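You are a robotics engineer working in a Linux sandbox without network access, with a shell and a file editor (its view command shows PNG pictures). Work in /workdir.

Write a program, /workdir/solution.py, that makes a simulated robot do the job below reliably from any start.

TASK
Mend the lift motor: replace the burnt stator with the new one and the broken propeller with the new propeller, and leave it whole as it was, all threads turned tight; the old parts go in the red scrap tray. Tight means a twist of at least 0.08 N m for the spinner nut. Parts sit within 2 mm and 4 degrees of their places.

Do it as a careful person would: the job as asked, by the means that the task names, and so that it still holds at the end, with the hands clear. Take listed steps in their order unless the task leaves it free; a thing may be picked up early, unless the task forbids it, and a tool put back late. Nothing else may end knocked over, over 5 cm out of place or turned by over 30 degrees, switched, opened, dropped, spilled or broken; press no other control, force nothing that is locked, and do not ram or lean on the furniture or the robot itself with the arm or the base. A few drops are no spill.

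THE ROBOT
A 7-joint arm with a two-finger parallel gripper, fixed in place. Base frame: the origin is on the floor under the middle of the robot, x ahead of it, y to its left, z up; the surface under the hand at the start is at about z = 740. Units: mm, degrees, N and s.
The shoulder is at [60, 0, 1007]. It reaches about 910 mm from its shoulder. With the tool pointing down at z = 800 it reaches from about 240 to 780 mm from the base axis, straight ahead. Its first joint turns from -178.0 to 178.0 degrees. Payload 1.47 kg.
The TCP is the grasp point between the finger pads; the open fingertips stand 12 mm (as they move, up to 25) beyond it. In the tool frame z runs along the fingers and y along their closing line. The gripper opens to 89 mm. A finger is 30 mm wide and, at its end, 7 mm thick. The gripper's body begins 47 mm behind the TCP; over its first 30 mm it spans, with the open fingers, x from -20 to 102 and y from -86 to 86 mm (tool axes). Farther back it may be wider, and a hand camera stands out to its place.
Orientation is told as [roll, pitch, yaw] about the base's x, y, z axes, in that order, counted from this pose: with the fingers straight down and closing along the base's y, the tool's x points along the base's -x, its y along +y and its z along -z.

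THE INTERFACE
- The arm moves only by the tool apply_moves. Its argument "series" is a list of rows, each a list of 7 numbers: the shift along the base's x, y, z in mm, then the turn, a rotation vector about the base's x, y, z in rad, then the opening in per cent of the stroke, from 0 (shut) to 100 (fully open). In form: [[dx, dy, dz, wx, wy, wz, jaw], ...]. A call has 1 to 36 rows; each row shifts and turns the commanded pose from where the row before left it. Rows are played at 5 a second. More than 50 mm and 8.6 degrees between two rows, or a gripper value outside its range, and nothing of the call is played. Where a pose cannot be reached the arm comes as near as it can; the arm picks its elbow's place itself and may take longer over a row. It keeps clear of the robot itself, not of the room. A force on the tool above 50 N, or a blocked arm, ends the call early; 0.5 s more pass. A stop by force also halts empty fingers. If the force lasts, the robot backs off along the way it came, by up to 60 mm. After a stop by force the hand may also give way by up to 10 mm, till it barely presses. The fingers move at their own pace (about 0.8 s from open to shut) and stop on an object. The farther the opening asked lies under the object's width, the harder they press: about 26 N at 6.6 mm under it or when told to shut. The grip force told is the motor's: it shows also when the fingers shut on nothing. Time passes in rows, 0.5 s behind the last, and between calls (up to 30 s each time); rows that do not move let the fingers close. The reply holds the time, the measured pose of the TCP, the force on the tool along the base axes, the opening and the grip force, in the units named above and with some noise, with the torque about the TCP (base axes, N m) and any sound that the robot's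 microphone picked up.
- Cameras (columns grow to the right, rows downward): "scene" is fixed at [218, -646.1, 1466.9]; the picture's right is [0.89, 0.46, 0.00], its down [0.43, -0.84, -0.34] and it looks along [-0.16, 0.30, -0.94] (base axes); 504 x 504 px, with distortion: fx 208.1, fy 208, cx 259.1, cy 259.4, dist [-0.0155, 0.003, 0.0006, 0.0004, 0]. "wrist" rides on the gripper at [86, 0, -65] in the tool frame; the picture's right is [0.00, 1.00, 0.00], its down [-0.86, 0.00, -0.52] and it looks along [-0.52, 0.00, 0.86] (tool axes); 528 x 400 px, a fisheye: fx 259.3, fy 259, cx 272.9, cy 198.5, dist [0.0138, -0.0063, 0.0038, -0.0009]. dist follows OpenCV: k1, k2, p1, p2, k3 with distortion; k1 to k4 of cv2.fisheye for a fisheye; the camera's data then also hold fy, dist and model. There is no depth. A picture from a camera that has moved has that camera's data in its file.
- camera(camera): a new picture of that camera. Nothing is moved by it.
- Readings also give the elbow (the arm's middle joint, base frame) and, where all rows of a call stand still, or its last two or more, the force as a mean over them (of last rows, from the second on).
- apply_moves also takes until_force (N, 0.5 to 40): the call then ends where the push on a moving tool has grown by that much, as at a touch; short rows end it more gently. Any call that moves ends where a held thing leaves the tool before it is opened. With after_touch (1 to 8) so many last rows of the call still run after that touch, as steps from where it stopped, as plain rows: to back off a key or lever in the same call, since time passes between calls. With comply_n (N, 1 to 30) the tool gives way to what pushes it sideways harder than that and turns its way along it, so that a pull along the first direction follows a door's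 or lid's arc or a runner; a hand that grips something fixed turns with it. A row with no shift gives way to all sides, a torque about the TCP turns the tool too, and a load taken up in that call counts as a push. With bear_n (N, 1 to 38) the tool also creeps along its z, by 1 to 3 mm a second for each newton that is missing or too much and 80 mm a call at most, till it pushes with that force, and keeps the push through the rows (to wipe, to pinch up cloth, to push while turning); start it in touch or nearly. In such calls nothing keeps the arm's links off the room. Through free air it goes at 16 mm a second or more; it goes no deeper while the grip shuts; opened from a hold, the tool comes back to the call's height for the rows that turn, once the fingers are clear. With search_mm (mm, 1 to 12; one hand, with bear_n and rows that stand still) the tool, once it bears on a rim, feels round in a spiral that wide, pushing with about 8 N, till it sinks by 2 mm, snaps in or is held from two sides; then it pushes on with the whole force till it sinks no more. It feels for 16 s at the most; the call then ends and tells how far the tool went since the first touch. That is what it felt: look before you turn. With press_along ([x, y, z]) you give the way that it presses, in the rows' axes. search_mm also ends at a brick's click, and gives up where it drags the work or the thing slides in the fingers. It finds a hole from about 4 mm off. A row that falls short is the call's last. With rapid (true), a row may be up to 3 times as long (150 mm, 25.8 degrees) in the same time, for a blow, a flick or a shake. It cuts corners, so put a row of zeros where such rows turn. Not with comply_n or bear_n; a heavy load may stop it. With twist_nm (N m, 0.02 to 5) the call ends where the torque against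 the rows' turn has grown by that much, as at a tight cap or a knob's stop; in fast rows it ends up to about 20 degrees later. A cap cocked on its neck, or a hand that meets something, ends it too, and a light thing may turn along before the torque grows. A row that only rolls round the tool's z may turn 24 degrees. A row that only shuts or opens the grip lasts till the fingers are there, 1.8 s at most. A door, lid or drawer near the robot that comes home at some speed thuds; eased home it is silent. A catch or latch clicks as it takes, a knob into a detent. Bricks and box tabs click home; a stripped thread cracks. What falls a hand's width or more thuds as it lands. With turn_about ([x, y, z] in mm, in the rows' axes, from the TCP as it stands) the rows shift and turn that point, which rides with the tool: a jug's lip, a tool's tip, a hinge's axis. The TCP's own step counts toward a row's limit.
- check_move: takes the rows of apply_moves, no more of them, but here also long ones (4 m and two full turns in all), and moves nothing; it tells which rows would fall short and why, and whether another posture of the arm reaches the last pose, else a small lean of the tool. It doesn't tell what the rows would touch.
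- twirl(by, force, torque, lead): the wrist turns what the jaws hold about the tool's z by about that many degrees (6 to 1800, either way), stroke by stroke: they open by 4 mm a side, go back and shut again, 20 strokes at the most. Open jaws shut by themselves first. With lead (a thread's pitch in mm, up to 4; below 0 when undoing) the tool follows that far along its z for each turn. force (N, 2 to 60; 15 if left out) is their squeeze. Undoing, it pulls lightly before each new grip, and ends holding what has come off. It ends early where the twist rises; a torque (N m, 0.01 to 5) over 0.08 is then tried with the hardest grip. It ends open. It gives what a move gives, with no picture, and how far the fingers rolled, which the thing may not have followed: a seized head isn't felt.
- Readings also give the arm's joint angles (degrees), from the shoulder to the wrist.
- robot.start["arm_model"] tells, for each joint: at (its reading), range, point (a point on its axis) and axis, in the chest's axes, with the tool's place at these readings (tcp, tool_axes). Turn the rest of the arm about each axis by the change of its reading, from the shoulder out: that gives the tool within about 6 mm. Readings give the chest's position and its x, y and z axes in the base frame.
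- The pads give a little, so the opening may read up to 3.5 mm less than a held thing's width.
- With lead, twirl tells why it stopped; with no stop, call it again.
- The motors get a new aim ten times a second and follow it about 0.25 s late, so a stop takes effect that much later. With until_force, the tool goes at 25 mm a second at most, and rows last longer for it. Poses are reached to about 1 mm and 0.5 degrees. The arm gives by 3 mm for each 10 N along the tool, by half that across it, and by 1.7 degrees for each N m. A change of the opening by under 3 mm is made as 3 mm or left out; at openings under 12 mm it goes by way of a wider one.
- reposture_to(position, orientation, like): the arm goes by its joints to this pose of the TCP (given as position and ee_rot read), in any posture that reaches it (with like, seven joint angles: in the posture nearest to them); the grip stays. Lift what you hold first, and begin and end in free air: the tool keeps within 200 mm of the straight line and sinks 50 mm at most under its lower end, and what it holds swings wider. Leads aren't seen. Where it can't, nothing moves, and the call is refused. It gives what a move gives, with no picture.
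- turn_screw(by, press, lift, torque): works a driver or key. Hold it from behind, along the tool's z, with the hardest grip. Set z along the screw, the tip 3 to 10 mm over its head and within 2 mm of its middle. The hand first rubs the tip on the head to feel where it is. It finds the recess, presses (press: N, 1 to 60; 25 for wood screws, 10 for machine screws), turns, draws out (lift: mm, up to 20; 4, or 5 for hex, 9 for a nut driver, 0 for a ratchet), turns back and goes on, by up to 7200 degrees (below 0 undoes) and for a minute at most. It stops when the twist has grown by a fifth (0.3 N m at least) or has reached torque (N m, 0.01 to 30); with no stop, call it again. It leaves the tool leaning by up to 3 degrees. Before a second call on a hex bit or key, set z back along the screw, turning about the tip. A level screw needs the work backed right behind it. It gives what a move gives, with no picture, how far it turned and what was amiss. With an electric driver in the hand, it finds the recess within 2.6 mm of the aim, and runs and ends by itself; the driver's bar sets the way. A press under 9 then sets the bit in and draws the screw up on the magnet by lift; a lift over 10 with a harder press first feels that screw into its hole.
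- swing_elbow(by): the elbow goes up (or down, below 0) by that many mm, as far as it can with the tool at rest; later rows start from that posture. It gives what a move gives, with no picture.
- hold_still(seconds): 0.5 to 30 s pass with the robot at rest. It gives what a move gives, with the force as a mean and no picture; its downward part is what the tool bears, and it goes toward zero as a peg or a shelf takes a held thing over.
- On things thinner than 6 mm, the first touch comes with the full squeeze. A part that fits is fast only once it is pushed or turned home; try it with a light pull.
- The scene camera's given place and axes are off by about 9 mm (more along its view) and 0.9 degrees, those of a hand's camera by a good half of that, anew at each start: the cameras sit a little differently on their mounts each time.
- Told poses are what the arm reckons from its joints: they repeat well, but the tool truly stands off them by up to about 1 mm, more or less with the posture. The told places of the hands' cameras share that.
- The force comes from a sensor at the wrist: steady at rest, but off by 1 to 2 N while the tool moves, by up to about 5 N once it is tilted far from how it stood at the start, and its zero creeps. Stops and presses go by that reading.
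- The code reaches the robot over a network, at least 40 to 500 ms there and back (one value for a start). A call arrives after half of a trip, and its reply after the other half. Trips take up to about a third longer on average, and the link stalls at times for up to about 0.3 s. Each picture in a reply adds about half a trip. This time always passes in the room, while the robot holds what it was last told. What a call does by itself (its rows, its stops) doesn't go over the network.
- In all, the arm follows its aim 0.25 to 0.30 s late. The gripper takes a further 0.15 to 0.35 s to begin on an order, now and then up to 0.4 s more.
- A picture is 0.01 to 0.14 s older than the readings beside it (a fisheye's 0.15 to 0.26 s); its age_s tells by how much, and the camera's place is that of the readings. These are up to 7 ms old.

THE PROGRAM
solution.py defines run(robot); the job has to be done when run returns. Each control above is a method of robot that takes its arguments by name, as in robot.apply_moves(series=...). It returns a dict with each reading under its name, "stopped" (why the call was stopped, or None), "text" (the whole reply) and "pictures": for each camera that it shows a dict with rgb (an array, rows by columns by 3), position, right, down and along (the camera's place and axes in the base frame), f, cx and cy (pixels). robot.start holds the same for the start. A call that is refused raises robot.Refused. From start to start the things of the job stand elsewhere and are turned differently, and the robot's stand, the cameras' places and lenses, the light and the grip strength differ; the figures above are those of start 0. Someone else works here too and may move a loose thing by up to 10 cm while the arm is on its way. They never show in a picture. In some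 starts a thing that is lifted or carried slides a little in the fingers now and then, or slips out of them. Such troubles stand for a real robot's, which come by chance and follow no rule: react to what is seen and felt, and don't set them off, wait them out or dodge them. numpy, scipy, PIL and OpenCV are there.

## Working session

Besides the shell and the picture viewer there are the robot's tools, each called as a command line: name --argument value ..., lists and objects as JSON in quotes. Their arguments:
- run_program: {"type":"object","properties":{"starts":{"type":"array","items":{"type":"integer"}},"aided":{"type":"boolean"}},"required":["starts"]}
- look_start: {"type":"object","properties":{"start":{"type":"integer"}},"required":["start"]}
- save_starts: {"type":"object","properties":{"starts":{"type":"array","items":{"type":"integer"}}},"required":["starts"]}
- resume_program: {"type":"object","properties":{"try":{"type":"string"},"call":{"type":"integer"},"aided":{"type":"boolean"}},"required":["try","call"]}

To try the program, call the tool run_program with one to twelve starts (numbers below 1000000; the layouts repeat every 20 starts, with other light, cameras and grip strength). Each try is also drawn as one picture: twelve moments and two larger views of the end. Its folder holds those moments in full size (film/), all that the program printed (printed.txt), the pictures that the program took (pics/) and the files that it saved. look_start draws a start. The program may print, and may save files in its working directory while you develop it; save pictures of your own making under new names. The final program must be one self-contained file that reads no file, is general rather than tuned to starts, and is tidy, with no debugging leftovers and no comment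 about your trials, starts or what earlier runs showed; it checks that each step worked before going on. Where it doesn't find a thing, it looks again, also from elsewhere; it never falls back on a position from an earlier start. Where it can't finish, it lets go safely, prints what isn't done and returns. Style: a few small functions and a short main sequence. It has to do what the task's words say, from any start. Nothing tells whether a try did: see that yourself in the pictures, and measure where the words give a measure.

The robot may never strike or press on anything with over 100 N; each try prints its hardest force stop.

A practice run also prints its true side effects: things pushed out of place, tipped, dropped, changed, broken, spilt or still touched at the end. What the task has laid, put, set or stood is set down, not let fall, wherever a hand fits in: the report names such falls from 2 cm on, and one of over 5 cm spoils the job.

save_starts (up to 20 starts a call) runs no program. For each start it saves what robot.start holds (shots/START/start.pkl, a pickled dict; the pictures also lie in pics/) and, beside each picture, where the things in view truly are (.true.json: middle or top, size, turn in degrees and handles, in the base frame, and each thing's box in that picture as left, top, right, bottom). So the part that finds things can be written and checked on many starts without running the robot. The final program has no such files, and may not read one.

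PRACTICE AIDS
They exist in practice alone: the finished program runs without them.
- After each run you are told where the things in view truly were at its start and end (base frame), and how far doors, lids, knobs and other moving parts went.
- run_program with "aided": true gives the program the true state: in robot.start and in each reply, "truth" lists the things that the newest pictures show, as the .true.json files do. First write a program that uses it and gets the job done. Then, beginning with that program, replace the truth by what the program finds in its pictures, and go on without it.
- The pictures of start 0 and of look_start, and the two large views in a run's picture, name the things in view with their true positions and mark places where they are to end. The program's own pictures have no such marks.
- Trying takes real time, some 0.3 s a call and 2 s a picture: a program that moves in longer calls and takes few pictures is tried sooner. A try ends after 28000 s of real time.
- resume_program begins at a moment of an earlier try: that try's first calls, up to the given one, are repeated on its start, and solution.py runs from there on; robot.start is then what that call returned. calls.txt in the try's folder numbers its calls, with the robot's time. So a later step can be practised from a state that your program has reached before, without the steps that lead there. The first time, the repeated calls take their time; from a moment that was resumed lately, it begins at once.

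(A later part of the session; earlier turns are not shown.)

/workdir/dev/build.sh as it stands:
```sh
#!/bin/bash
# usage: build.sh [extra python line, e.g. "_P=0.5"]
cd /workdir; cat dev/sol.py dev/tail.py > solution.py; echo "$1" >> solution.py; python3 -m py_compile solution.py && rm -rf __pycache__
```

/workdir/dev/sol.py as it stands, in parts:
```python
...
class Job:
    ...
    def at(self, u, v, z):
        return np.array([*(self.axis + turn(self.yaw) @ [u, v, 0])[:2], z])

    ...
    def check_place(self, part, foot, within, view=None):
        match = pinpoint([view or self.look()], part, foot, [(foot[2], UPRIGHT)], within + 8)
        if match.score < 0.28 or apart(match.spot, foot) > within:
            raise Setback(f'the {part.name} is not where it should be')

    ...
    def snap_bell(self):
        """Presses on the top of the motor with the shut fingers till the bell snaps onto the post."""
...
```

```bash
cd /workdir; sed -n 1,420p dev/sol.py
```

```text
"""Mends the lift motor: strips it, scraps the old stator and propeller, rebuilds it with the new ones.

Lengths are in mm and angles in degrees. Places on the board are (u, v) from the motor's
axis: u points away from the robot, v away from the scrap tray. A tilt is a level vector:
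its length is the angle by which a part's axis leans, its direction the way it leans.
"""
from dataclasses import dataclass
from typing import NamedTuple

import cv2
import numpy as np
from scipy.ndimage import maximum_filter1d
from scipy.optimize import differential_evolution, least_squares
from scipy.spatial.transform import Rotation as Rot

# Heights of what a part can rest on.
TABLE = 740.0
BOARD = TABLE + 9
TRAY_FLOOR, TRAY_RIM = BOARD + 4, BOARD + 24
PEG, BLOCK, POST = BOARD + 12, BOARD + 18, BOARD + 44

# Rectangles as (u from, u to, v from, v to).
BOARD_SIZE, BLOCK_SIZE, TRAY_SIZE = (-95, 165, -275, 275), (-42, 42, -55, 55), (-122, 122, -57, 57)
WORK_AREA = (-370, 200, -400, 340)

# What stands fixed about the motor, each with the height of its top.
FIXTURES = {
    'board': (BOARD_SIZE, BOARD), 'block': (BLOCK_SIZE, BLOCK), 'post': ((-7, 7, -7, 7), POST),
    'connector': ((-10, 10, -62, -48), BLOCK + 8), 'peg': ((42, 48, 197, 203), PEG + 13),
    'foot of the peg': ((30, 60, 185, 215), PEG), 'tub': ((-120, 190, 340, 400), TABLE + 84),
    'leaflet': ((245, 250, -170, 170), POST + 30),
}

# Colours as ranges of hue, saturation and value.
RED = (-15, 14), (0.5, 1), (0.12, 9)
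COPPER = (12, 28.5), (0.2, 1), (0.2, 9)
GOLD = (28, 62), (0.62, 1), (0.15, 9)
BEIGE = (25, 60), (0.12, 0.45), (0.15, 9)
PALE_BLUE = (185, 235), (0.1, 0.5), (0.25, 9)
DEEP_BLUE = (180, 235), (0.48, 1), (0.15, 9)
WHITE = (0, 360), (0, 0.22), (0.3, 9)
GREY = (0, 360), (0, 0.3), (0, 0.7)
BLACK = (0, 360), (0, 1), (0, 0.27)
BOARD_RGB = np.array([118.0, 143.0, 170.0])

SHOULDER = np.array([60.0, 0.0, 1007.0])
FINGER = 25.0  # from the TCP to the tips of the nearly shut fingers
GIVE = np.array([0.15, 0.15, 0.3])  # mm per N
PITCH_RANGE = (-25, 68)  # beyond it the hand's body meets the table
STROKE, THREAD_PITCH, THREAD_LENGTH = 300.0, 1.0, 6.3
UPRIGHT = np.zeros(2)
TRIES = 12


class Setback(Exception):
    """A step did not work out."""


class Match(NamedTuple):
    """How well a part's looks fit a pose, the middle of its face there, and how it rests."""
    score: float
    spot: np.ndarray
    support: float
    tilt: np.ndarray
    doubt: float = 0.0  # how much of the score a plain straight edge would give
    heading: float = 0.0


class Grasp(NamedTuple):
    """A way to take a part."""
    pose: np.ndarray
    room: float  # round the fingers when they are only just open
    shift: float  # from the part's middle


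class Grip(NamedTuple):
    """How a part sits in the hand."""
    foot: np.ndarray  # in the hand's axes
    length: float  # twice as far as it reaches out ahead or behind
    pitch: float  # the hand's pitch for setting it down
    lean: float  # the angle by which it then still leans
    turn: float  # its heading less the hand's yaw


@dataclass(eq=False)
class Part:
    name: str
    width: float
    height: float
    seat: float  # height of its foot on the motor
    hold: float  # height of the fingertips over its foot
    face: float  # height of its top face over its foot
    pieces: list  # (colour, discs): each piece is the hull of some discs (radius, height)
    leans: tuple  # angles at which it comes to lie when it is not upright
    repeat: float = 0.0  # it looks the same after this turn; 0 for any
    blades: tuple = ()  # their lengths behind the hub and ahead of it
    lined_up: float = 0.0  # its heading on the motor
    foot: np.ndarray = None
    tilt: np.ndarray = None
    heading: float = 0.0
    fitted: bool = False

    @property
    def length(self):
        return 2 * max(self.blades, default=self.width / 2)

    @property
    def lying(self):
        return np.linalg.norm(self.tilt) > 45

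    @property
    def discs(self):
        return np.array([(self.width / 2, 0), (self.width / 2, self.face), (3, self.height)])

    def sag(self, lean):
        """How far its lowest point lies under its foot when it leans by that angle."""
        return (self.discs @ [np.sin(np.radians(lean)), -np.cos(np.radians(lean))]).max()

    def outline(self):
        blades = [border((-self.blades[0], self.blades[1], -12, 12), [0, 0], self.heading, 9)] if self.blades else []
        return np.vstack([rims(self.discs), *blades]) @ tipped(self.tilt).T + self.foot

    def spot(self):
        return self.foot + self.face * tipped(self.tilt)[:, 2]

    def note(self, match):
        self.foot = match.spot - self.face * tipped(match.tilt)[:, 2]
        self.tilt, self.heading = match.tilt, match.heading


def make_parts():
    """The nut, collar and bell, the broken and new propellers, the burnt and new stators, and the motor's base."""
    dome = [(RED, [(10.3, 0), (10.3, 12), (9.3, 16), (7.2, 20), (4, 23.5), (0.5, 25)])]
    washer = [(DEEP_BLUE, [(10.8, 0), (10.8, 8)]), (DEEP_BLUE, [(10.8, 8)]), (None, [(3.3, 8)])]
    can = [(BLACK, [(23, 0), (23, 18.5)]), (GOLD, [(23, 18.5), (23, 22), (22, 23)]), (None, [(19.2, 23)]),
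           (GOLD, [(9.3, 23.5)]), (None, [(2.6, 25), (2.6, 52)])]
    old_hub, new_hub = ([(colour, [(10.8, 0), (10.8, 11)]), (colour, [(10.8, 11)]), (None, [(3.4, 11)])] for colour in (BEIGE, WHITE))
    core, core_hole = [(19.8, 2), (19.8, 12.7)], (None, [(7.2, 14)])
    windings = [(None, core), (COPPER, [(18, 13)]), (None, [(9.6, 14)]), core_hole]
    return [
        Part('spinner nut', 20.4, 25, BOARD + 71, 2, 11, dome, (90, 117)),
        Part('collar', 22, 8, BOARD + 63, 1.8, 8, washer, (24, 90)),
        Part('bell', 48, 52, BOARD + 27, 6, 23, can, (18, 90, 126), 60),
        Part('broken propeller', 22, 11, BOARD + 52, 1.8, 11, old_hub, (90,), 180, (68, 101)),
        Part('new propeller', 22, 11, BOARD + 52, 1.8, 11, new_hub, (90,), 180, (101, 101)),
        Part('burnt stator', 40, 14, BOARD + 29, 1.5, 14, [(BLACK, core), core_hole], (21, 90)),
        Part('new stator', 40, 14, BOARD + 29, 1.5, 14, windings, (21, 90), 30),
        Part('base', 13, 26, BLOCK, 0, 26, [(GREY, [(22, 0), (22, 4)]), (None, [(6.5, 4), (6.5, 26)])], ()),
    ]


# ---------------------------------------------------------------- geometry

def turn(yaw):
    return Rot.from_euler('z', yaw, degrees=True).as_matrix()


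def tipped(tilt):
    return Rot.from_rotvec([-tilt[1], tilt[0], 0], degrees=True).as_matrix()


def attitude(pose):
    return Rot.from_euler('xyz', pose[3:], degrees=True)


def wrap(angle, period=360.0):
    return (angle + period / 2) % period - period / 2


def direction(vector):
    return np.degrees(np.arctan2(vector[1], vector[0]))


def bearing(place):
    return direction(place[:2] - SHOULDER[:2])


def apart(a, b):
    return np.linalg.norm(a[..., :2] - b[..., :2], axis=-1)


def raised(pose, by):
    return pose + by * np.eye(len(pose))[2]


def circle(count):
    angles = np.linspace(0, 2 * np.pi, count, endpoint=False)
    return np.c_[np.cos(angles), np.sin(angles)]


def rims(discs):
    return np.vstack([np.c_[radius * circle(40), np.full(40, height)] for radius, height in discs])


def inside(places, box, margin=0):
    u, v = places[..., 0], places[..., 1]
    return (u > box[0] - margin) & (u < box[1] + margin) & (v > box[2] - margin) & (v < box[3] + margin)


def border(box, centre, yaw, top):
    corners = np.array([[u, v, 0] for u, v in zip(np.repeat(box[:2], 2), np.roll(np.repeat(box[2:], 2), -1))])
    edges = np.vstack([np.linspace(a, b, 60) for a, b in zip(corners, np.roll(corners, 1, 0))])
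    return edges @ turn(yaw).T + [*centre[:2], top]


def hand_pose(place, yaw):
    """Fingertips at a place, pointing down, and leaning outward as far as the reach needs."""
    wrist = max(place[2], 850) + 272 - SHOULDER[2]
    short = apart(place, SHOULDER) - 76 - np.sqrt(640 ** 2 - wrist ** 2)
    lean, way = max(short, 0) / 4.7, np.radians(bearing(place) - yaw)
    yaw = bearing(place) + (yaw - bearing(place)) % 360
    return np.array([*place, lean * np.sin(way), -lean * np.cos(way), yaw])


def room(pose, points, width, length=0):
    """How far some points are from the hand, opened round a part of that size."""
    x, y, z = attitude(pose).inv().apply(points - pose[:3]).T
    across = abs(y) - width / 2 - np.interp(z, [0, 30, 70], [15, 20, 65])
    ahead, behind = (np.where(z > 62, body, max(16, length / 2)) for body in (115, 45))
    return np.maximum.reduce([across, -x - ahead, x - behind])[z > -1].min(initial=99)


# ---------------------------------------------------------------- seeing

class View:
    """A picture of the hand's camera. `mount` corrects its told place and axes, `gain` its colours."""

    def __init__(self, picture, mount, gain):
        self.told, self.mount = picture, mount
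        self.rgb = np.float32(picture['rgb'] * gain)
        self.axes = np.array([picture[name] for name in ('right', 'down', 'along')])

    @property
    def eye(self):
        return self.told['position'] + self.mount[:3] @ self.axes

    def pixels(self, points):
        q = (points - self.eye) @ (Rot.from_rotvec(self.mount[3:]).as_matrix() @ self.axes).T
        r = np.hypot(q[..., 0], q[..., 1]) + 1e-9
        angle = np.arctan2(r, q[..., 2])
        scale = angle * np.polyval([*self.told['dist'][::-1], 1], angle ** 2) / r
        return q[..., :2] * scale[..., None] * [self.told['f'], self.told['fy']] + [self.told['cx'], self.told['cy']]

    def past_fingers(self, points):
        x, y = np.moveaxis(self.pixels(points) - [self.told['cx'], self.told['cy']], -1, 0)
        return (y < 30) | (abs(x) < 40)

    def colours(self, points):
        return cv2.remap(self.rgb, np.float32(self.pixels(points)), None, cv2.INTER_LINEAR)


def grid(half, cell):
    n = int(half / cell)
    y, x = np.mgrid[-n:n + 1, -n:n + 1] * cell
    return np.stack([x, y, 0 * x], -1)


def shows(rgb, colour):
    hue, sat, value = cv2.split(cv2.cvtColor(rgb / 255, cv2.COLOR_RGB2HSV))
    (h0, h1), (s0, s1), (v0, v1) = colour
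    return ((hue - h0) % 360 <= h1 - h0) & (sat >= s0) & (sat <= s1) & (value >= v0) & (value <= v1)


def correlate(field, kernel):
    return cv2.filter2D(np.float32(field), -1, np.float32(kernel), borderType=cv2.BORDER_CONSTANT)


def slopes(layers, cell):
    """Edges as complex numbers, with twice the angle of their normal."""
    gy, gx = np.gradient(cv2.GaussianBlur(layers, (0, 0), max(0.6, 0.5 / cell)), axis=(0, 1))
    return ((gx + 1j * gy) ** 2).sum(-1) / min(cell, 1.0) ** 2


def edge_field(rgb, cell):
    """The edges of a picture, with a size that nears 1 where they are clear."""
    field = slopes(np.log(rgb + 25), cell)
    return field / (abs(field) + 0.06 ** 2)


def sketch(part, tilt, eye, n, cell):
    """Layers with the ground and each piece of a part, as `eye` sees them in the level plane of its face."""
    axes = tipped(tilt)
    level = eye @ axes[:, 2] + part.face
    layers = np.zeros((2 * n + 1, 2 * n + 1, len(part.pieces) + 1), np.float32)
    layers[..., 0] = 1
    for k in np.argsort([-abs(np.mean(discs, 0)[1] - level) for _, discs in part.pieces], kind='stable'):
        points = (rims(part.pieces[k][1]) - [0, 0, part.face]) @ axes.T
        flat = eye[:2] + (points - eye)[:, :2] * eye[2] / (eye[2] - points[:, 2:])
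        fine = np.zeros((8 * n + 4,) * 2, np.uint8)
        cv2.fillConvexPoly(fine, cv2.convexHull(np.int32(((flat / cell + n) * 4 + 1.5) * 16)), 255, shift=4)
        cover = cv2.resize(fine, layers.shape[:2], interpolation=cv2.INTER_AREA) / np.float32(255)
        layers *= 1 - cover[..., None]
        layers[..., k + 1] = cover
    return layers


def likeness(view, part, spot, tilt, half, cell):
    """Maps of how well a part's edges and colours match with its face at the places round `spot`, and of the doubt."""
    n = int((part.width / 2 + 20) / cell)
    rgb = view.colours(spot + grid((int(half / cell) + n + 0.5) * cell, cell))
    layers = sketch(part, tilt, view.eye - spot, n, cell)
    field, kernel = edge_field(rgb, cell), slopes(layers, cell)
    kernel /= abs(kernel).sum()
    edges = correlate(field.real, kernel.real) + correlate(field.imag, kernel.imag)
    one_way = np.hypot(correlate(field.real, abs(kernel)), correlate(field.imag, abs(kernel)))
    around = abs(cv2.distanceTransform(np.uint8(layers[..., 0] > 0.5), cv2.DIST_L2, 3) * cell - 10) < 4
    tints = []
    for colour in {colour for colour, _ in part.pieces if colour}:
        mask = layers[..., 1:][..., [piece[0] == colour for piece in part.pieces]].sum(-1)
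        tints.append(correlate(shows(rgb, colour), mask / (mask.sum() + 1) - around / around.sum() / 2))
    return np.array([edges, np.mean(tints, 0), 0.6 * one_way])[:, n:-n, n:-n]


def pinpoint(views, part, guess, rests, half, cell=0.5):
    """The best match near a guess among some rests, each the height of a support and a tilt."""
    matches = []
    for support, tilt in rests:
        spot = np.array([*guess[:2], support + part.sag(np.linalg.norm(tilt)) + part.face * tipped(tilt)[2, 2]])
        edges, tint, doubt = np.mean([likeness(view, part, spot, tilt, half, cell) for view in views], 0)
        score = edges + 2 * np.minimum(tint - 0.2, 0)
        j, i = np.add(np.unravel_index(score[1:-1, 1:-1].argmax(), score[1:-1, 1:-1].shape), 1)
        finer = [(a - c) / 2 / min(a - 2 * b + c, -1e-6) for a, b, c in (score[j, i - 1:i + 2], score[j - 1:j + 2, i])]
        spot += grid(half, cell)[j, i] + cell * np.clip([*finer, 0], -1, 1)
        matches.append(Match(score[j, i], spot, support, tilt, doubt[j, i]))
    return max(matches, key=lambda match: match.score)


def rests(part, supports):
    tilts = [UPRIGHT, *(angle * way for angle in part.leans for way in circle(8 if angle < 45 else 16))]
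    return [(support, tilt) for support in supports for tilt in tilts]


def settle(views, part, guess, supports, propped):
    """How a part lies near a guess: upright, unless on its side or, if it can be `propped`, aslant fits clearly better."""
    best = pinpoint(views, part, guess, rests(part, supports), 14, 1.0)
    for step in (12, 12, 6, 3):
        near = [(best.support + rise, best.tilt) for rise in (0, -step / 2, step / 2) if best.support + rise >= TABLE]
        best = pinpoint(views, part, best.spot, near + [(best.support, best.tilt + way) for way in step * circle(8)], 7, 0.8)
    upright = pinpoint(views, part, guess, [(support, UPRIGHT) for support in supports], 14, 0.8)
    possible = propped or np.linalg.norm(best.tilt) > 60
    return best if possible and best.score > upright.score + 0.08 else upright


def candidates(view, part, centre, half, allowed):
    """The likeliest few places of a part's face in a wide square."""
    places = centre + grid(half, 1.5)
    edges, tint, doubt = likeness(view, part, centre, UPRIGHT, half, 1.5)
    score = (edges + tint - doubt) * allowed(places)
    for _ in range(10 if part.blades else 5):
        place = places.reshape(-1, 3)[score.argmax()]
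        score[apart(places, place) < (10 if part.blades else 25)] = 0
        yield place


def find_patches(view, centre, half, cell, yaws, patches):
    """Fits a pattern of coloured rectangles: the share of it that matches, its origin and its yaw."""
    places = centre + grid(half, cell)
    rgb = view.colours(places)
    seen = ~shows(rgb, BLACK)
    votes = [seen * (2.0 * shows(rgb, colour) - 1) for colour, _ in patches]
    pattern = grid(np.abs([box for _, box in patches]).max() * 1.25, cell)
    found = []
    for yaw in yaws:
        masks = [inside(pattern @ turn(yaw), box) for _, box in patches]
        score = sum(map(correlate, votes, masks)) / np.sum(masks)
        found.append((score.max(), places[score > score.max() - 0.002].mean(0), yaw))
    return max(found, key=lambda match: match[0])


class Silhouette:
    """Tells how well the edges and the colour of a whole propeller match one view, for many poses of its hub."""
    R = np.r_[-66:-13:4, 14:95:4]
    EDGE = np.c_[R, np.interp(abs(R), [14, 48, 72, 94], [6, 12, 10.5, 6.5]), np.sign(R) * np.interp(abs(R), [14, 48, 94], [2.8, 4.2, 1])]
    RING = np.c_[circle(20), np.zeros(20)]
    POINTS = np.vstack([EDGE, EDGE * [1, -1, -1], 10.8 * RING + [0, 0, 5.5], 3.4 * RING + [0, 0, 5.5]])
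    TANGENTS = np.vstack([np.tile([1, 0, 0], (2 * len(R), 1)), *[np.cross(RING, [0, 0, 1])] * 2])

    def __init__(self, view, part):
        field = edge_field(view.rgb, 1.0)
        self.view, self.maps = view, np.float32(np.dstack([field.real, field.imag, shows(view.rgb, part.pieces[0][0])]))

    def scores(self, poses):
        axes, n = Rot.from_euler('xyz', poses[:, 3:], degrees=True).inv().as_matrix(), len(self.R)
        at, ahead = (self.view.pixels(points @ axes + poses[:, None, :3]) for points in (self.POINTS, self.POINTS + self.TANGENTS))
        on_edges, on_blades = (cv2.remap(self.maps, np.float32(pixels), None, cv2.INTER_LINEAR)
                               for pixels in (at, (at[:, :n] + at[:, n:2 * n]) / 2))
        field = on_edges @ [1, 1j, 0]
        edges = -(field * np.exp(-2j * np.angle((ahead - at) @ [1, 1j]))).real
        rim, hole = (edges[:, ring].mean(1) - 0.8 * abs(field[:, ring].mean(1)) for ring in np.split(np.arange(2 * n, at.shape[1]), 2))
        return 0.55 * edges[:, :2 * n].mean(1) + 0.15 * rim + 0.3 * hole + 0.5 * np.minimum(on_blades[..., 2].mean(1) - 0.6, 0)


def fit_propeller(views, part, chances):
    """Fits a whole propeller from the likeliest few of some chances, each a place and the supports there."""
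    *_, last = silhouettes = [Silhouette(view, part) for view in views]

    def rough(place, hub_rests, rolls):
        hub = pinpoint(views[-1:], part, place, hub_rests, 14, 1.0)
        middle = hub.spot - part.face / 2 * tipped(hub.tilt)[:, 2]
        poses = np.array([[*middle, roll, pitch, yaw] for roll in rolls for pitch in (0, -15, 15) for yaw in range(0, 360, 3)])
        scores = last.scores(poses)
        return scores.max(), poses[scores.argmax()]

    def refined(pose):
        steps, reach = np.eye(6), np.array([7, 7, 25, 55, 25, 18])
        steps[2, :3] = (pose[:3] - last.view.eye) / (pose[2] - last.view.eye[2])
        fit = differential_evolution(
            lambda x: -np.mean([silhouette.scores(pose + x.T @ steps) for silhouette in silhouettes], 0), np.c_[-reach, reach],
            x0=np.zeros(6), popsize=20, maxiter=80, tol=0, seed=0, polish=False, updating='deferred', vectorized=True)
        return -fit.fun, pose + fit.x @ steps

    heights, guesses = {support for _, supports in chances for support in supports}, []
    for some, rolls, count in ((slice(1), (0, -45, 45), 3), (slice(1, None), (-82, 82), 2)):
        starts = [rough(place, rests(part, [support])[some], rolls) for place, supports in chances for support in supports]
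        guesses += sorted(starts, key=lambda start: -start[0])[:count]
    return [propeller_match(part, *refined(pose), heights) for _, pose in guesses]


def propeller_match(part, score, pose, supports):
    """The match for a fitted pose; one that is nearly level on a support is taken to lie flat on it."""
```

```bash
cd /workdir; sed -n 420,800p dev/sol.py
```

```text
    """The match for a fitted pose; one that is nearly level on a support is taken to lie flat on it."""
    along, _, axis = attitude(pose).as_matrix().T
    axis, lean = axis * np.sign(axis[2]), direction([abs(axis[2]), np.hypot(*axis[:2])])
    tilt, rest = lean * turn(direction(axis))[:2, 0], pose[2] - part.face / 2 * axis[2] - part.sag(lean)
    support = min(supports, key=lambda height: abs(height - rest))
    if lean < 5 and abs(support - rest) < 4:
        return Match(score, np.array([*pose[:2], support + part.face]), support, UPRIGHT, 0.1, direction(along))
    return Match(score, pose[:3] + part.face / 2 * axis, rest, tilt, 0.1, direction(along @ tipped(tilt)))


def heading_of(view, part, foot):
    """The way in which a blade of a part points, or one of the dark gaps between its teeth or spokes."""
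    if part.blades:
        scores = Silhouette(view, part).scores(np.array([[*raised(foot, part.face / 2), 0, 0, k / 2] for k in range(720)]))
        return np.mean([np.roll(scores, k) for k in range(-3, 4)], 0).argmax() / 2
    if not part.repeat:
        return 0.0
    places, count = grid(17, 0.4), 360 / part.repeat
    spot = places[..., 0] + 1j * places[..., 1]
    band = (abs(spot) > 10) & (abs(spot) < 17)
    rgb = view.colours(raised(foot, part.face) + places)[band]
    dark = rgb[:, 2] - rgb[:, 0] if count == 6 else -rgb.sum(-1)
    return np.degrees(np.angle(((dark - dark.mean()) * np.exp(1j * count * np.angle(spot[band]))).sum())) / count


def calibrate(views, nut, mount):
    """Fits the camera's mount and the nut's place to views of the nut from several sides."""
    for half in (16, 10, 6, 2):
        matches = [pinpoint([view], nut, nut.foot, [(nut.seat, UPRIGHT)], half, 0.4) for view in views]
        seen = [view.pixels(match.spot) for view, match in zip(views, matches)]

        def misfit(x):
            mount[:], nut.foot = x[2:], np.array([*x[:2], nut.seat])
            off = [view.pixels(raised(nut.foot, nut.face)) - pixel for view, pixel in zip(views, seen)]
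            return np.r_[np.ravel(off) / 0.5, x[2:5] / 4, x[5:] / np.radians(0.4)]

        rest = misfit(least_squares(misfit, np.r_[nut.foot[:2], mount], x_scale='jac', loss='soft_l1').x)
    if min(match.score for match in matches) < 0.4 or abs(rest[:-6]).max() > 3:
        raise Setback('the views of the spinner nut do not agree')


# ---------------------------------------------------------------- moving

class Arm:
    """Moves the point between the fingertips. A pose is (x, y, z, roll, pitch, yaw)."""

    def __init__(self, robot):
        self.robot, self.now, self.gap = robot, robot.start, robot.start['finger_gap']
        self.popped = False  # the bell was last heard to come off its post

    @property
    def pose(self):
        pose = np.array([*self.now['position'], *self.now['ee_rot']], float)
        pose[:3] += attitude(pose).apply([0, 0, -FINGER])
        rough = 180 + bearing(pose) - self.now['joint angles'][6]
        pose[5] = rough + wrap(pose[5] - rough)
        return pose

    def rows(self, poses, step=45.0):
        """Rows that lead through the poses, from where the hand would stand if nothing pushed it."""
        here = self.pose - [*GIVE * self.now.get('mean force', self.now['contact_force']), 0, 0, 0]
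        path = [here]
        for there in poses:
            way = there - path[-1]
            count = max(np.linalg.norm(way[:3]) / step, abs(way[3:]).sum() / 8, 1)
            path += list(np.linspace(path[-1], there, int(np.ceil(count)) + 1)[1:])
        tcp = [pose[:3] + attitude(pose).apply([0, 0, FINGER]) for pose in path]
        return [[*tcp[k + 1] - tcp[k], *(attitude(path[k + 1]) * attitude(path[k]).inv()).as_rotvec(), self.gap]
                for k in range(len(path) - 1)]

    def still(self, count=1):
        return [[0, 0, 0, 0, 0, 0, self.gap]] * count

    def jaws(self, gap):
        self.gap = gap
        return self.still()

    def spin(self, angle, rise=0.0, step=23.9):
        count = int(abs(angle) / step) + 1
        return [[0, 0, rise / count, 0, 0, np.radians(angle) / count, self.gap]] * count

    def play(self, rows, **how):
        """Plays rows; tells whether they ended at the touch or twist asked for."""
        series = [[*map(float, row[:6]), min(100.0, float(row[6]) / 0.889)] for row in rows]
        for first in range(0, len(series), 36):
            self.now = self.robot.apply_moves(series=series[first:first + 36], **how)
            stopped, text = self.now['stopped'], self.now['text']
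            self.popped = 'heard: pop' in text or self.popped and 'heard: snap' not in text
            if stopped and (not how or 'left' in stopped):
                raise Setback(stopped)
            if stopped:
                return True
        return False

    def move(self, *poses, step=45.0, rest=0):
        self.play(self.rows(poses, step) + self.still(rest))

    def feel(self, pose, force=3.0, step=2.5):
        """Goes gently toward a pose; tells whether something stopped the hand on the way."""
        return self.play(self.rows([pose], step), until_force=force)

    def ease(self):
        """Takes back a light push."""
        self.play(self.still(5), bear_n=1)

    def trim(self, pose):
        """Works off what the joints fell short of a pose, sideways."""
        for _ in range(3):
            if apart(pose, self.pose) > 0.45:
                self.play([[*0.6 * (pose - self.pose)[:2], 0, 0, 0, 0, self.gap]])

    def unwind(self, pose):
        """Goes to a pose by the joints, into a posture with the elbow up and room to roll both ways."""
        try:
            self.now = self.robot.reposture_to(
                position=list(map(float, pose[:3] + attitude(pose).apply([0, 0, FINGER]))),
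                orientation=list(map(float, wrap(pose[3:]))),
                like=[float(bearing(pose)), 20, 0, 85, 0, 75, float(180 + bearing(pose) - pose[5])])
        except self.robot.Refused:
            self.move(pose)


# ---------------------------------------------------------------- the job

class Job:
    def __init__(self, robot):
        self.arm = Arm(robot)
        self.mount, self.gain = np.zeros(6), np.ones(3)
        *self.parts, self.base = make_parts()
        self.nut, self.collar, self.bell, self.broken, self.propeller, self.burnt, self.stator = self.parts
        self.axis, self.yaw, self.tray, self.tray_yaw = None, 0.0, None, 0.0
        self.held, self.grip = None, None
        self.misses = []  # places where the part now wanted has proved not to be
        self.tried = []  # places where it could not be taken

    # ---- places

    def at(self, u, v, z):
        return np.array([*(self.axis + turn(self.yaw) @ [u, v, 0])[:2], z])

    def on_board(self, places):
        return (places - self.axis) @ turn(self.yaw)

    def in_tray(self, place, margin=0):
        return inside((place - self.tray) @ turn(self.tray_yaw), TRAY_SIZE, margin)

    def is_scrapped(self, part):
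        return part in (self.broken, self.burnt) and self.in_tray(part.outline()).all()

    def spindle_top(self):
        return self.bell.seat + self.bell.height if self.bell.fitted else POST

    def supports(self, part, place):
        """The heights on which a part may rest near a place."""
        spot, off_axis = self.on_board(place), apart(place, self.axis)
        top = max((other.seat + other.face for other in self.parts if other.fitted), default=self.stator.seat)
        on_top = part.seat + part.face > top
        chances = [
            (TABLE, not inside(spot, BOARD_SIZE, -25)),
            (BOARD, inside(spot, BOARD_SIZE, 12) and not inside(spot, BLOCK_SIZE, -20)),
            (TRAY_FLOOR, self.in_tray(place)),
            (TRAY_RIM - 8, part.blades and self.in_tray(place, 50)),
            (PEG, part is self.propeller and inside(spot, BOARD_SIZE)),
            (BLOCK, inside(spot, BLOCK_SIZE, 12) and off_axis > 20),
            (top, on_top and off_axis < 35),
            (part.seat + THREAD_LENGTH * (part is self.nut), on_top and off_axis < 15),
            (self.spindle_top() - 7, on_top and off_axis < 15),
        ]
        return sorted({height for height, possible in chances if possible})

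    def obstacles(self, but=None):
        """Points on the top edges of all that the hand has to stay off."""
        edges = [border(box, self.axis, self.yaw, top) for box, top in FIXTURES.values()]
        edges.append(border(TRAY_SIZE, self.tray, self.tray_yaw, TRAY_RIM))
        return np.vstack(edges + [part.outline() for part in self.parts if part.foot is not None and part not in (but, self.held)])

    def around(self, part):
        """The obstacles beside a part, without what it sits on."""
        points = self.obstacles(part)
        return points[apart(points, part.spot()) > part.width / 2 - 4]

    def grasp_pose(self, part, yaw, shift):
        """A part on its side is taken so that the hand can pitch it upright, if its top points to the camera."""
        angle, axes = np.linalg.norm(part.tilt), tipped(part.tilt)
        if part.blades:
            tips = part.face / 2 * axes[2, 2] + part.sag(angle) - (-4 if shift else part.hold)
            return hand_pose(raised(part.foot + axes @ turn(yaw) @ [shift, 0, part.face / 2], -tips), yaw)
        foot = part.foot + shift * turn(yaw)[:, 0]
        if not part.lying:
            return hand_pose(foot + part.hold * axes[:, 2], yaw)
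        pose = hand_pose(foot + min(part.height / 2, 13) * axes[:, 2], yaw)
        if abs(wrap(yaw - direction(part.tilt))) > 90:
            pose[4] = np.clip(95 - angle, PITCH_RANGE[0], 0)
        pose[:3] += attitude(pose).apply([0, 0, -9])
        return pose

    def best_grasp(self, part):
        """The handiest grasp that leaves room round a part, off its middle if need be, or else the one that leaves most."""
        if part.blades:
            yaws = sorted(part.heading + np.array([0, 180]), key=lambda yaw: abs(wrap(yaw - self.yaw - 260)))
        elif part.tilt.any():
            yaws = direction(part.tilt) + np.array([180, 192, 168, 0, 12, -12])
        else:
            yaws = self.yaw + 270 + np.array(sorted(range(-180, 180, 15), key=abs))
        points, grasps = self.around(part), []
        for shift in (0, 55, -55, 72, -72) if part.blades else (0, 7, -7):
            for pose in (self.grasp_pose(part, yaw, shift) for yaw in yaws if abs(wrap(yaw - bearing(part.foot))) > 10):
                if not (part.blades and shift and pose[2] < TRAY_FLOOR):
                    grasps.append(Grasp(pose, 8 if part.fitted else min(room(pose, points, part.width - 7), 8), shift))
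        return max(grasps, key=lambda grasp: grasp.room - 6 * bool(grasp.shift))

    def holding_pose(self, foot, yaw):
        """The pose that puts the held part's foot at a place, as upright as the hand can set it."""
        pose = hand_pose(raised(foot, self.held.sag(self.grip.lean)), yaw)
        if not pose[3:5].any():
            pose[4] = self.grip.pitch
        pose[:3] -= attitude(pose).apply(self.grip.foot)
        return pose

    def held_foot(self):
        return self.arm.pose[:3] + attitude(self.arm.pose).apply(self.grip.foot)

    def free_spot(self):
        """A place on the table in front of the board, and a yaw, with room for the held part and the hand."""
        points, width, length = self.obstacles(), self.held.width, self.grip.length

        def space(choice):
            around = apart(points, choice[0]).min() - width / 2 - 22
            return min(room(self.holding_pose(*choice), points, width, length), around, 12)

        rows, columns = ((-265,), (0, 70, -70)) if self.grip.lean else ((-157, -230), (-130, -65, 10, 80, 150))
        return max(((self.at(u, v, TABLE), self.yaw + yaw) for u in rows for v in columns for yaw in (270, 90)), key=space)

    def lowest(self, pose, points):
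        """The height from which the fingertips, and what they hold, pass well over everything."""
        part = self.held
        width, length = (part.width, self.grip.length) if part else (self.arm.gap - 14, 0)
        hang = part.hold + part.sag(self.grip.lean) / 2 if part else 0
        clear = (z for z in np.arange(TRAY_RIM + 8, 900, 4) if room(raised(pose, z - 18 - pose[2]), points, width, length) > 8)
        return next(clear, 900) + hang

    def travel(self, pose, rest=0):
        """Goes to a pose, or as near over it as is safe. A part is carried slowly and no higher than need be."""
        here, points = self.arm.pose, self.obstacles()
        stops = np.array([here, *(hand_pose(end[:3], end[5]) for end in (here, pose) if abs(end[4]) > 12), pose])
        path = np.vstack([np.linspace(a, b, int(max(apart(a, b) / 18, abs(b - a)[3:].sum() / 7.5)) + 2)
                          for a, b in zip(stops, stops[1:])])
        need = [self.lowest(step, points) for step in path]
        if self.held:
            wide = maximum_filter1d(need, 3)
            level = np.minimum(np.maximum.accumulate(wide), np.maximum.accumulate(wide[::-1])[::-1])
        else:
            path, level = stops, max(POST + 10, *need)
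        path[:, 2] = np.maximum(path[:, 2], level)
        self.arm.move(*path, raised(pose, max(need[-1] - pose[2], 0)), step=25 if self.held else 45, rest=rest)

    def untwist(self):
        """Brings the elbow back up if it has drifted to a side."""
        if np.abs(self.arm.now['joint angles'][2:5:2]).max() > 35:
            middle = hand_pose(self.at(-70, 0, TABLE + 250), self.yaw + 180)
            self.travel(middle)
            self.arm.unwind(middle)

    # ---- looking

    def look(self):
        return View(self.arm.robot.camera(camera='wrist')['pictures']['wrist'], self.mount, self.gain)

    def look_from(self, place, yaw):
        self.travel(hand_pose(place, yaw), rest=1)
        return self.look()

    def find_board(self):
        """Finds the board, looking about if need be; gives a view of it from above."""
        patches = [(PALE_BLUE, (-95, 165, -150, 275)), (RED, (-87, 157, -266, -150))]
        view = View(self.arm.robot.start['pictures']['wrist'], self.mount, self.gain)
        for way in np.radians([-45, 0, -90, 45, 90]):
            share, self.axis, self.yaw = find_patches(view, np.array([*view.eye[:2], BOARD]), 900, 8, range(-180, 180, 4), patches)
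            if share > 0.2:
                self.arm.unwind(hand_pose(self.at(-20, 30, TABLE + 280), self.yaw + 180))
                self.arm.play(self.arm.jaws(89) + self.arm.still())
                view = self.look()
                share, self.axis, self.yaw = find_patches(view, self.axis, 450, 4, self.yaw + np.arange(-10, 10.5), patches)
                if share > 0.5:
                    return view
            place = SHOULDER + [400 * np.cos(way), 400 * np.sin(way), 50]
            self.arm.unwind(hand_pose(place, np.degrees(way) + 180))
            view = self.look()
        raise Setback('the blue board is nowhere in sight')

    def find_motor(self):
        """Finds the motor and the new parts, and calibrates the camera on the spinner nut."""
        arm, nut = self.arm, self.nut
        self.mount[:], self.gain[:] = 0, 1
        overview = self.find_board()
        rgb = overview.colours(self.at(35, 0, BOARD) + grid(125, 4))
        self.gain[:] = BOARD_RGB / np.median(rgb[shows(rgb, PALE_BLUE)], 0)
        self.gain /= self.gain.mean()
        overview = View(overview.told, self.mount, self.gain)
        spot = next(candidates(overview, nut, self.at(0, 0, nut.seat + nut.face), 40, lambda places: 1))
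        arm.move(hand_pose(raised(spot, 50), self.yaw + 180), rest=1)
        views = [self.look()]
        match = pinpoint(views, nut, spot, [(nut.seat, UPRIGHT)], 25)
        if match.score < 0.35:
            raise Setback('the spinner nut is not in sight')
        nut.note(match)
        for v in (55, -55):
            arm.move(hand_pose(raised(spot, 50) + turn(self.yaw) @ [0, v, 0], self.yaw + 180), rest=1)
            views.append(self.look())
        arm.move(hand_pose(raised(nut.foot, 50), self.yaw + 180), hand_pose(raised(nut.foot, 8), self.yaw + 180))
        for angle in (90, -90, -90):
            arm.play(arm.spin(angle) + arm.still(2))
            views.append(self.look())
        calibrate(views, nut, self.mount)
        self.axis = nut.foot
        self.tray, self.tray_yaw = self.at(35, -208, TRAY_RIM), self.yaw
        for part in (nut, self.collar, self.broken, self.bell, self.burnt, self.base):
            part.foot, part.tilt, part.fitted = self.at(0, 0, part.seat), UPRIGHT, True
        self.broken.heading = self.propeller.lined_up = heading_of(views[-3], self.broken, self.broken.foot)
        self.propeller.heading, self.stator.lined_up, self.bell.lined_up = self.yaw, self.yaw + 15, self.yaw
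        for part in (self.stator, self.propeller):
            self.search(part, overview, self.at(-70, 0, BOARD), 340)

    def search(self, part, view, centre, half):
        """Looks for a part in a wide square of one view, and notes its place if it is there."""
        others = [other.spot() for other in self.parts if other is not part and other.foot is not None and not other.fitted]

        def allowed(places):
            free = [apart(places, spot) > 18 for spot in others + self.misses]
            return np.all([inside(self.on_board(places), WORK_AREA), view.past_fingers(places), *free], 0)

        places = *candidates(view, part, np.array([*centre[:2], BOARD + part.face]), half, allowed), self.axis
        chances = [(place, supports) for place in places if (supports := self.supports(part, place))]
        if part.blades:
            matches = fit_propeller([view], part, chances)
        else:
            matches = [pinpoint([view], part, place, rests(part, supports), 14, 1.0) for place, supports in chances]
        matches = [match for match in matches if allowed(match.spot) and match.score - match.doubt > 0.3]
        if matches:
            part.note(max(matches, key=lambda match: match.score - match.doubt))
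        return bool(matches)

    def survey(self, part):
        """Looks for a part from high above, from one side after another."""
        for u, v, yaw in ((-70, 0, 180), (-70, 170, 90), (-70, -170, 270), (-230, 0, 270), (40, 0, 270), (0, 0, 90)):
            view = self.look_from(self.at(u, v, TABLE + 200), self.yaw + yaw)
            if self.search(part, view, self.at(u, v, BOARD), 280):
                return True
        return False

    def locate(self, part):
        """Finds a loose part from above where it last was, or else anywhere, and measures how it lies."""
        lost = part.foot is None
        self.arm.gap = max(part.width + 14, 60)
        for _ in range(5):
            if lost and not self.survey(part):
                break
            self.untwist()
            view = self.look_from(np.array([*part.spot()[:2], TABLE + 150]), self.best_grasp(part).pose[5])
            seen = self.search(part, view, part.foot, 125)
            if seen or lost:
                spot = part.spot()
                if self.measure(part):
                    return
                self.misses.append(spot)
            lost = not seen
        self.misses, self.tried = [], []
        raise Setback(f'the {part.name} cannot be found')

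    def measure(self, part):
        """Notes a part's exact pose from two close views; tells whether both show it."""
        spot, yaw = part.spot(), self.best_grasp(part).pose[5]
        aside = yaw + np.copysign(70, bearing(spot) + 180 - yaw)
        views = [self.look_from(spot, way) for way in (aside, yaw)]
        supports, propped = self.supports(part, spot) or [BLOCK], apart(self.obstacles(part), spot).min() < part.width / 2 + 10
        if part.blades:
            match = max(fit_propeller(views, part, [(spot, supports)]), key=lambda match: match.score)
        else:
            match = settle(views, part, spot, supports, propped)
        last = pinpoint(views[1:], part, match.spot, [(match.support, match.tilt)], 2, 0.4)
        part.note(last)
```

```bash
cd /workdir; sed -n 800,1170p dev/sol.py
```

```text
        part.note(last)
        part.heading = match.heading if part.blades else heading_of(views[1], part, part.foot)
        return match.score > 0.35 and (last.score > 0.35 or bool(part.blades))

    def check_place(self, part, foot, within, view=None):
        match = pinpoint([view or self.look()], part, foot, [(foot[2], UPRIGHT)], within + 8)
        if match.score < 0.28 or apart(match.spot, foot) > within:
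            raise Setback(f'the {part.name} is not where it should be')

    def sight_motor(self):
        """Looks at the motor's top part, and follows it if the block has been shifted or the propeller turned."""
        stack = [part for part in (self.base, *self.parts) if part.fitted]
        top = max(stack[1:] or stack, key=lambda part: part.seat + part.face)
        view = self.look_from(top.spot(), self.yaw + 270)
        match = pinpoint([view], top, self.axis, [(top.foot[2], UPRIGHT)], 14)
        if match.score > 0.45 and apart(match.spot, self.axis) > 1.3:
            self.axis = match.spot
        for part in stack:
            part.foot = self.at(0, 0, part.foot[2])
            part.heading = heading_of(view, part, part.foot)

    def find_tray(self):
        """Notes where the scrap tray stands; gives the view of it."""
        for u, height in ((-20, 870), (-40, 960)):
            view = self.look_from(self.at(u, -205, height), self.yaw + 270)
            share, *place = find_patches(view, self.tray, 280, 2.5, self.tray_yaw + np.arange(-40, 41, 2), [(RED, TRAY_SIZE)])
            if share > 0.35:
                self.tray, self.tray_yaw = place
                return view
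        raise Setback('the scrap tray is not in sight')

    # ---- taking and putting

    def holds(self, part):
        return abs(self.arm.now['finger_gap'] - part.width) < 4

    def check_grip(self, part):
        if not self.holds(part):
            raise Setback(f'the {part.name} is not in the fingers')

    def note_grip(self, part, pose):
        hand = attitude(pose).inv()
        x, _, z = hand.apply(tipped(part.tilt)[:, 2])
        upright = direction([z, -x])
        pitch = np.clip(upright, *PITCH_RANGE) if upright > -45 else 0
        foot = hand.apply(part.foot - pose[:3]) * [1, 0, 1]
        self.grip = Grip(foot, part.length + 2 * abs(foot[0]), pitch, abs(upright - pitch), part.heading - pose[5])
        self.held, part.fitted = part, False

    def grasp(self, part, grasp):
        arm, pose = self.arm, grasp.pose
        arm.gap = part.width + np.clip(6 + 2 * grasp.room, 7, 14)
        self.travel(pose)
        part.fitted = False
        if arm.feel(pose, 4, 5):
            if arm.pose[2] - pose[2] > (8 if part.lying else 2 if abs(grasp.shift) > 20 else part.face - part.hold - 3):
                raise Setback(f'the fingers met something over the {part.name}')
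            arm.move(raised(arm.pose, 0.7))
        arm.trim(pose)
        before = arm.pose
        arm.play(arm.jaws(0))
        self.check_grip(part)
        if arm.feel(raised(arm.pose, 8), 12 if part is self.bell else 6, 2):
            raise Setback(f'the {part.name} does not come up')
        self.note_grip(part, before)

    def stroke(self, part, heading, points):
        """The best way to push a part in some direction with the shut fingers: its merit, and its first and last pose."""
        own, way = part.outline(), turn(heading)[:, 0]
        middle = (part.foot + part.spot()) / 2
        middle[2] = part.foot[2] - part.sag(np.linalg.norm(part.tilt)) + (13 if part.lying else 1.5)
        gain = np.mean([min(apart(points, middle + far * way).min(), 45) for far in (12, 24, 36)])
        aside, strokes = 55 * turn(part.heading)[:, 0] if part.blades else 7 * turn(heading)[:, 1], []
        for aim in middle + np.outer([0, 1, -1, 1.4], aside):
            ahead, beside, _ = ((own - aim) @ turn(heading)).T
            start = aim + way * (ahead[abs(beside) < 16].min() - 19)
            for yaw in heading + np.array([90, -90, 0, 180]):
                poses = [hand_pose(start + far * way, yaw) for far in (0, 25, 50)]
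                if abs(wrap(yaw - bearing(start))) > 20:
                    strokes.append((gain + 20 * min(*(room(pose, points, -14) for pose in poses), 2), poses[0], poses[-1]))
        return max(strokes, key=lambda stroke: stroke[0])

    def nudge(self, part, attempt):
        """Pushes a part that the fingers cannot get round toward open ground, another way at each attempt."""
        arm, points = self.arm, self.obstacles(part)
        strokes = [self.stroke(part, self.yaw + angle, points) for angle in range(0, 360, 30)]
        _, start, end = sorted(strokes, key=lambda stroke: -stroke[0])[attempt]
        arm.gap = 0
        self.travel(start)
        if arm.feel(start):
            arm.move(raised(arm.pose, 1.5))
        end[2] = start[2] = arm.pose[2]
        arm.feel(end, 4, 4)
        back = arm.pose + 0.08 * (start - end)
        arm.move(back, raised(back, 50), step=20)
        if self.in_tray(part.foot, part.length):
            self.find_tray()
        self.sight_motor()

    def uncover(self, part):
        """Gives the propeller on the motor a quarter turn if a blade keeps the hand from a part."""
        arm = self.arm
        for blades in (other for other in (self.broken, self.propeller) if other.fitted):
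            if abs(wrap(direction(part.foot - self.axis) - blades.heading, 180)) < 40 and self.best_grasp(part).room < 0:
                pose, arm.gap = self.best_grasp(blades).pose, blades.width + 14
                self.travel(pose)
                arm.feel(pose, 4, 5)
                arm.play(arm.jaws(0) + arm.spin(np.copysign(90, bearing(pose) + 180 - pose[5])) + arm.jaws(blades.width + 14))
                self.sight_motor()

    def lift(self):
        """Draws the held part straight up, off whatever it sits on."""
        pose = self.arm.pose
        self.arm.move(raised(pose, max(self.lowest(pose, self.obstacles()) - pose[2], 4)), step=12)
        self.check_grip(self.held)

    def pick(self, part):
        """Makes one attempt on a part: grasps it, or by turns nudges it if it is hard to get at."""
        on_axis = apart(part.foot, self.axis) < 5
        attempt = sum(apart(spot, part.spot()) < 5 for spot in self.tried)
        if not on_axis:
            self.uncover(part)
        grasp = self.best_grasp(part)
        cramped = bool(part.blades) and part.lying or grasp.room < -3
        self.tried.append(part.spot())
        if part is self.nut and on_axis and not part.lying and part.foot[2] >= part.seat:
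            self.unscrew()
        elif on_axis and not part.lying or self.is_scrapped(part) or (attempt + cramped) % 2 == 0:
            self.grasp(part, grasp)
        else:
            self.nudge(part, attempt // 2)
        if attempt > 4:
            self.misses.append(part.spot())

    def take(self, part):
        """Takes a part from the motor or from wherever it lies, by way of the table if it is held askew."""
        for _ in range(6):
            if self.held:
                self.park()
            if not part.fitted:
                self.locate(part)
            self.pick(part)
            if self.held:
                self.misses, self.tried = [], []
                self.lift()
                if not part.tilt.any() and abs(self.grip.foot[0]) < 4:
                    return
        raise Setback(f'the {part.name} cannot be taken upright')

    def release(self, foot, play):
        """Lets go of the held part, which rests at `foot`, and rises clear of it."""
        arm, part, pose = self.arm, self.held, self.arm.pose
        part.foot, part.tilt, part.heading = foot, UPRIGHT, pose[5] + self.grip.turn
        self.held = None
        arm.play(arm.jaws(part.width + play) + arm.rows([raised(pose, part.height + 16)], 20) + arm.still())

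    def lay(self, foot, yaw, play=14):
        """Sets the held part down by touch."""
        arm, pose = self.arm, self.holding_pose(foot, yaw)
        self.travel(pose)
        self.check_grip(self.held)
        if not arm.feel(raised(pose, -10), 3, 3.5) or arm.pose[2] > pose[2] + 25:
            raise Setback(f'the {self.held.name} found no rest')
        self.release(np.array([*self.held_foot()[:2], foot[2]]), play)

    def park(self):
        self.lay(*self.free_spot())

    def present(self, part, foot, yaw):
        """Brings the held part over its place and sees that it sits in the fingers as it was taken."""
        self.travel(self.holding_pose(foot, yaw), rest=1)
        self.check_grip(part)
        view = self.look()
        self.check_place(part, self.held_foot(), 2.5, view)
        self.grip = self.grip._replace(turn=heading_of(view, part, self.held_foot()) - self.arm.pose[5])

    def lined_up_yaw(self, part):
        """The hand's yaw at which the held part points as its place on the motor wants it."""
        yaw = self.yaw + 270
        return yaw + wrap(part.lined_up - self.grip.turn - yaw, part.repeat) if part.repeat else yaw

    def insert(self, part):
        """Lowers the held part onto the post or shaft, feeling for the hole if it catches."""
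        arm, seat = self.arm, self.at(0, 0, part.seat)
        depth = self.spindle_top() - part.seat
        self.present(part, seat, self.lined_up_yaw(part))
        pose = self.holding_pose(seat, self.lined_up_yaw(part))
        arm.move(raised(pose, depth + 4), step=10)
        arm.trim(pose)
        arm.feel(raised(pose, -3), 4)
        if arm.pose[2] - pose[2] > 5:
            arm.play(arm.still(5), bear_n=8, search_mm=4, press_along=[0, 0, -1])
            arm.ease()
        if arm.pose[2] - pose[2] > 5:
            raise Setback(f'the {part.name} does not go on')

    def snap_bell(self):
        """Presses on the top of the motor with the shut fingers till the bell snaps onto the post."""
        top = max(part.seat + part.height for part in self.parts if part.fitted)
        arm, pose = self.arm, hand_pose(self.at(0, 0, top), self.yaw + 270)
        self.travel(pose)
        arm.play(arm.jaws(0))
        if not arm.feel(raised(pose, -4)):
            raise Setback('the top of the motor is not where it should be')
        home, arm.popped = arm.pose[2] < pose[2] + 1, True
        for force in (23, 30, 37):
            if arm.popped:
                arm.play(arm.still(8), bear_n=force, comply_n=1)
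        arm.popped = arm.popped and not home
        arm.play([[0, 0, 25, 0, 0, 0, 0]] * 2)
        if arm.popped:
            raise Setback('the bell does not snap home')

    # ---- the nut

    def regrip_nut(self, yaw):
        """Lets go of the nut, rolls the hand back and takes hold again."""
        arm = self.arm
        arm.play(arm.jaws(30) + arm.spin(yaw - arm.pose[5]))
        if arm.popped:
            self.snap_bell()
            raise Setback('the bell came loose under the spinner nut')
        pose = hand_pose(raised(self.nut.foot, self.nut.hold), yaw)
        arm.play(arm.rows([pose]) + arm.jaws(0))
        self.nut.fitted = self.holds(self.nut)
        self.check_grip(self.nut)

    def nut_is_free(self):
        """Pulls too lightly to draw the bell off its post."""
        load = max(self.arm.now['contact_force'][2], 0)
        return not self.arm.feel(raised(self.arm.pose, 3.5 + load), 1.6 + load, 0.5)

    def unscrew(self):
        arm, nut = self.arm, self.nut
        yaw, rise = bearing(self.axis) + 180 - STROKE / 2, THREAD_PITCH * STROKE / 360
        arm.gap, nut.foot = 34, self.at(0, 0, nut.foot[2])
        arm.move(hand_pose(raised(nut.foot, nut.hold), arm.pose[5]), step=10)
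        for _ in range(12):
            self.regrip_nut(yaw)
            arm.play(arm.spin(STROKE, rise) + arm.still(2))
            nut.foot = self.at(0, 0, min(nut.foot[2] + rise, nut.seat + THREAD_LENGTH))
            pose = arm.pose
            if nut.foot[2] == nut.seat + THREAD_LENGTH and self.nut_is_free() and not arm.popped:
                return self.note_grip(nut, pose)
        raise Setback('the spinner nut does not come off')

    def start_nut(self):
        """Sets the held nut on the shaft and turns it till the thread has taken it."""
        arm, nut = self.arm, self.nut
        entry, yaw = self.at(0, 0, nut.seat + THREAD_LENGTH), bearing(self.axis) + 180 + STROKE / 2
        self.present(nut, entry, yaw)
        pose = self.holding_pose(entry, yaw)
        arm.move(raised(pose, 5), step=10)
        arm.trim(pose)
        arm.feel(raised(pose, -5), 2, 1.5)
        arm.play(arm.still(2) + arm.spin(-STROKE) + arm.still(2), bear_n=3)
        arm.ease()
        if self.nut_is_free():
            raise Setback('the thread did not take the spinner nut')
        self.held, nut.fitted, nut.foot = None, True, raised(entry, -THREAD_PITCH * STROKE / 360)

    def tighten(self):
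        """Runs the nut down in quick strokes; once it gets stiff, a slow one brings it to its torque."""
        arm, nut = self.arm, self.nut
        yaw, sink = bearing(self.axis) + 180 + STROKE / 2, THREAD_PITCH * STROKE / 360
        stiff = False
        for _ in range(14):
            self.regrip_nut(yaw)
            if stiff and arm.play(arm.spin(-90, step=3), twist_nm=0.2):
                break
            stiff = not stiff and arm.play(arm.spin(-STROKE, -sink) + arm.still(2), twist_nm=0.1)
            nut.foot = self.at(0, 0, max(nut.seat, nut.foot[2] - sink * (yaw - arm.pose[5]) / STROKE))
        else:
            arm.play(arm.jaws(50))
            self.snap_bell()
            raise Setback('the spinner nut does not get tight')
        arm.play(arm.jaws(50) + arm.rows([raised(arm.pose, 35)], 20) + arm.still())
        self.check_place(nut, self.at(0, 0, nut.seat), 1.5)

    # ---- the steps

    def put_aside(self, part):
        self.take(part)
        self.park()

    def scrap(self, part):
        """Lays a part in the tray. One that has fallen in is laid down anew, if the fingers can get at it."""
        self.find_tray()
        if len(self.tried) > 2 and self.is_scrapped(part):
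            return self.tried.clear()
        self.take(part)
        place, yaw = ([-8, 15, 0], 180) if part.blades else ([-55, -25, 0], 270)
        self.lay(raised(self.tray, TRAY_FLOOR - TRAY_RIM) + turn(self.tray_yaw) @ place, self.tray_yaw + yaw, 9)
        self.check_place(part, part.foot, 10, self.find_tray())
        if not self.in_tray(part.foot, -20):
            raise Setback(f'the {part.name} is not in the tray')

    def fit(self, part):
        self.take(part)
        self.insert(part)
        self.release(self.at(0, 0, part.seat), 14)
        self.check_place(part, part.foot, 3)
        part.fitted = True

    def screw_on(self):
        if not self.nut.fitted:
            self.take(self.nut)
            self.start_nut()
        self.tighten()

    def recover(self):
        """After a setback: sets down what is still held, and leaves the open hand in free air."""
        arm, part = self.arm, self.held
        arm.play(arm.still(2))
        if part and self.holds(part):
            self.lift()
            self.park()
        else:
            if part:
                part.foot, part.tilt, self.held = np.array([*arm.pose[:2], BOARD]), UPRIGHT, None
            arm.play(arm.jaws(max(arm.gap, arm.now['finger_gap'] + 10)) + arm.rows([raised(arm.pose, 40)], 20))
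        if self.base.fitted:
            self.sight_motor()

    def attempt(self, step, *args):
        try:
            step(*args)
            return True
        except (Setback, self.arm.robot.Refused) as setback:
            print('Setback:', setback)
            return False

    def persist(self, step, *args):
        """Tries a step till it works; tells whether it did."""
        for _ in range(TRIES):
            if self.attempt(step, *args):
                return True
            any(self.attempt(self.recover) for _ in range(3))
        return False

    def withdraw(self):
        """Sets down on the spot what is still held, and lifts the hand clear."""
        arm = self.arm
        if self.held:
            arm.feel(raised(arm.pose, TABLE - arm.pose[2]))
            arm.play(arm.jaws(self.held.width + 14))
        arm.move(raised(arm.pose, 80))


def run(robot):
    job = Job(robot)
    steps = [
        ('find the motor', job.find_motor),
        ('take off the spinner nut', job.put_aside, job.nut),
        ('take off the collar', job.put_aside, job.collar),
        ('scrap the broken propeller', job.scrap, job.broken),
        ('take off the bell', job.put_aside, job.bell),
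        ('scrap the burnt stator', job.scrap, job.burnt),
        ('fit the new stator', job.fit, job.stator),
        ('fit the bell', job.fit, job.bell),
        ('snap the bell home', job.snap_bell),
        ('fit the new propeller', job.fit, job.propeller),
        ('fit the collar', job.fit, job.collar),
        ('screw the spinner nut tight', job.screw_on),
    ]
    while steps and job.persist(*steps[0][1:]):
        steps.pop(0)
    job.attempt(job.withdraw)
    print('Not done: ' + '; '.join(step[0] for step in steps) if steps else 'The motor is mended.')
```

```bash
cd /workdir; python3 - <<'E'
s=open('dev/sol.py').read()
s=s.replace("""        self.check_place(nut, self.at(0, 0, nut.seat), 1.5)

""","""        self.check_place(nut, self.at(0, 0, nut.seat), 1.5)
        if arm.popped:
            self.snap_bell()

""")
open('dev/sol.py','w').write(s)
E
cp dev/sol.py dev/sol_v5.py; dev/build.sh "_P=1.0; _SEED=5; _TIMES=2; _ONLY=('broken propeller','new propeller'); _POP=(3,14)"
```

```text
(no output)
```

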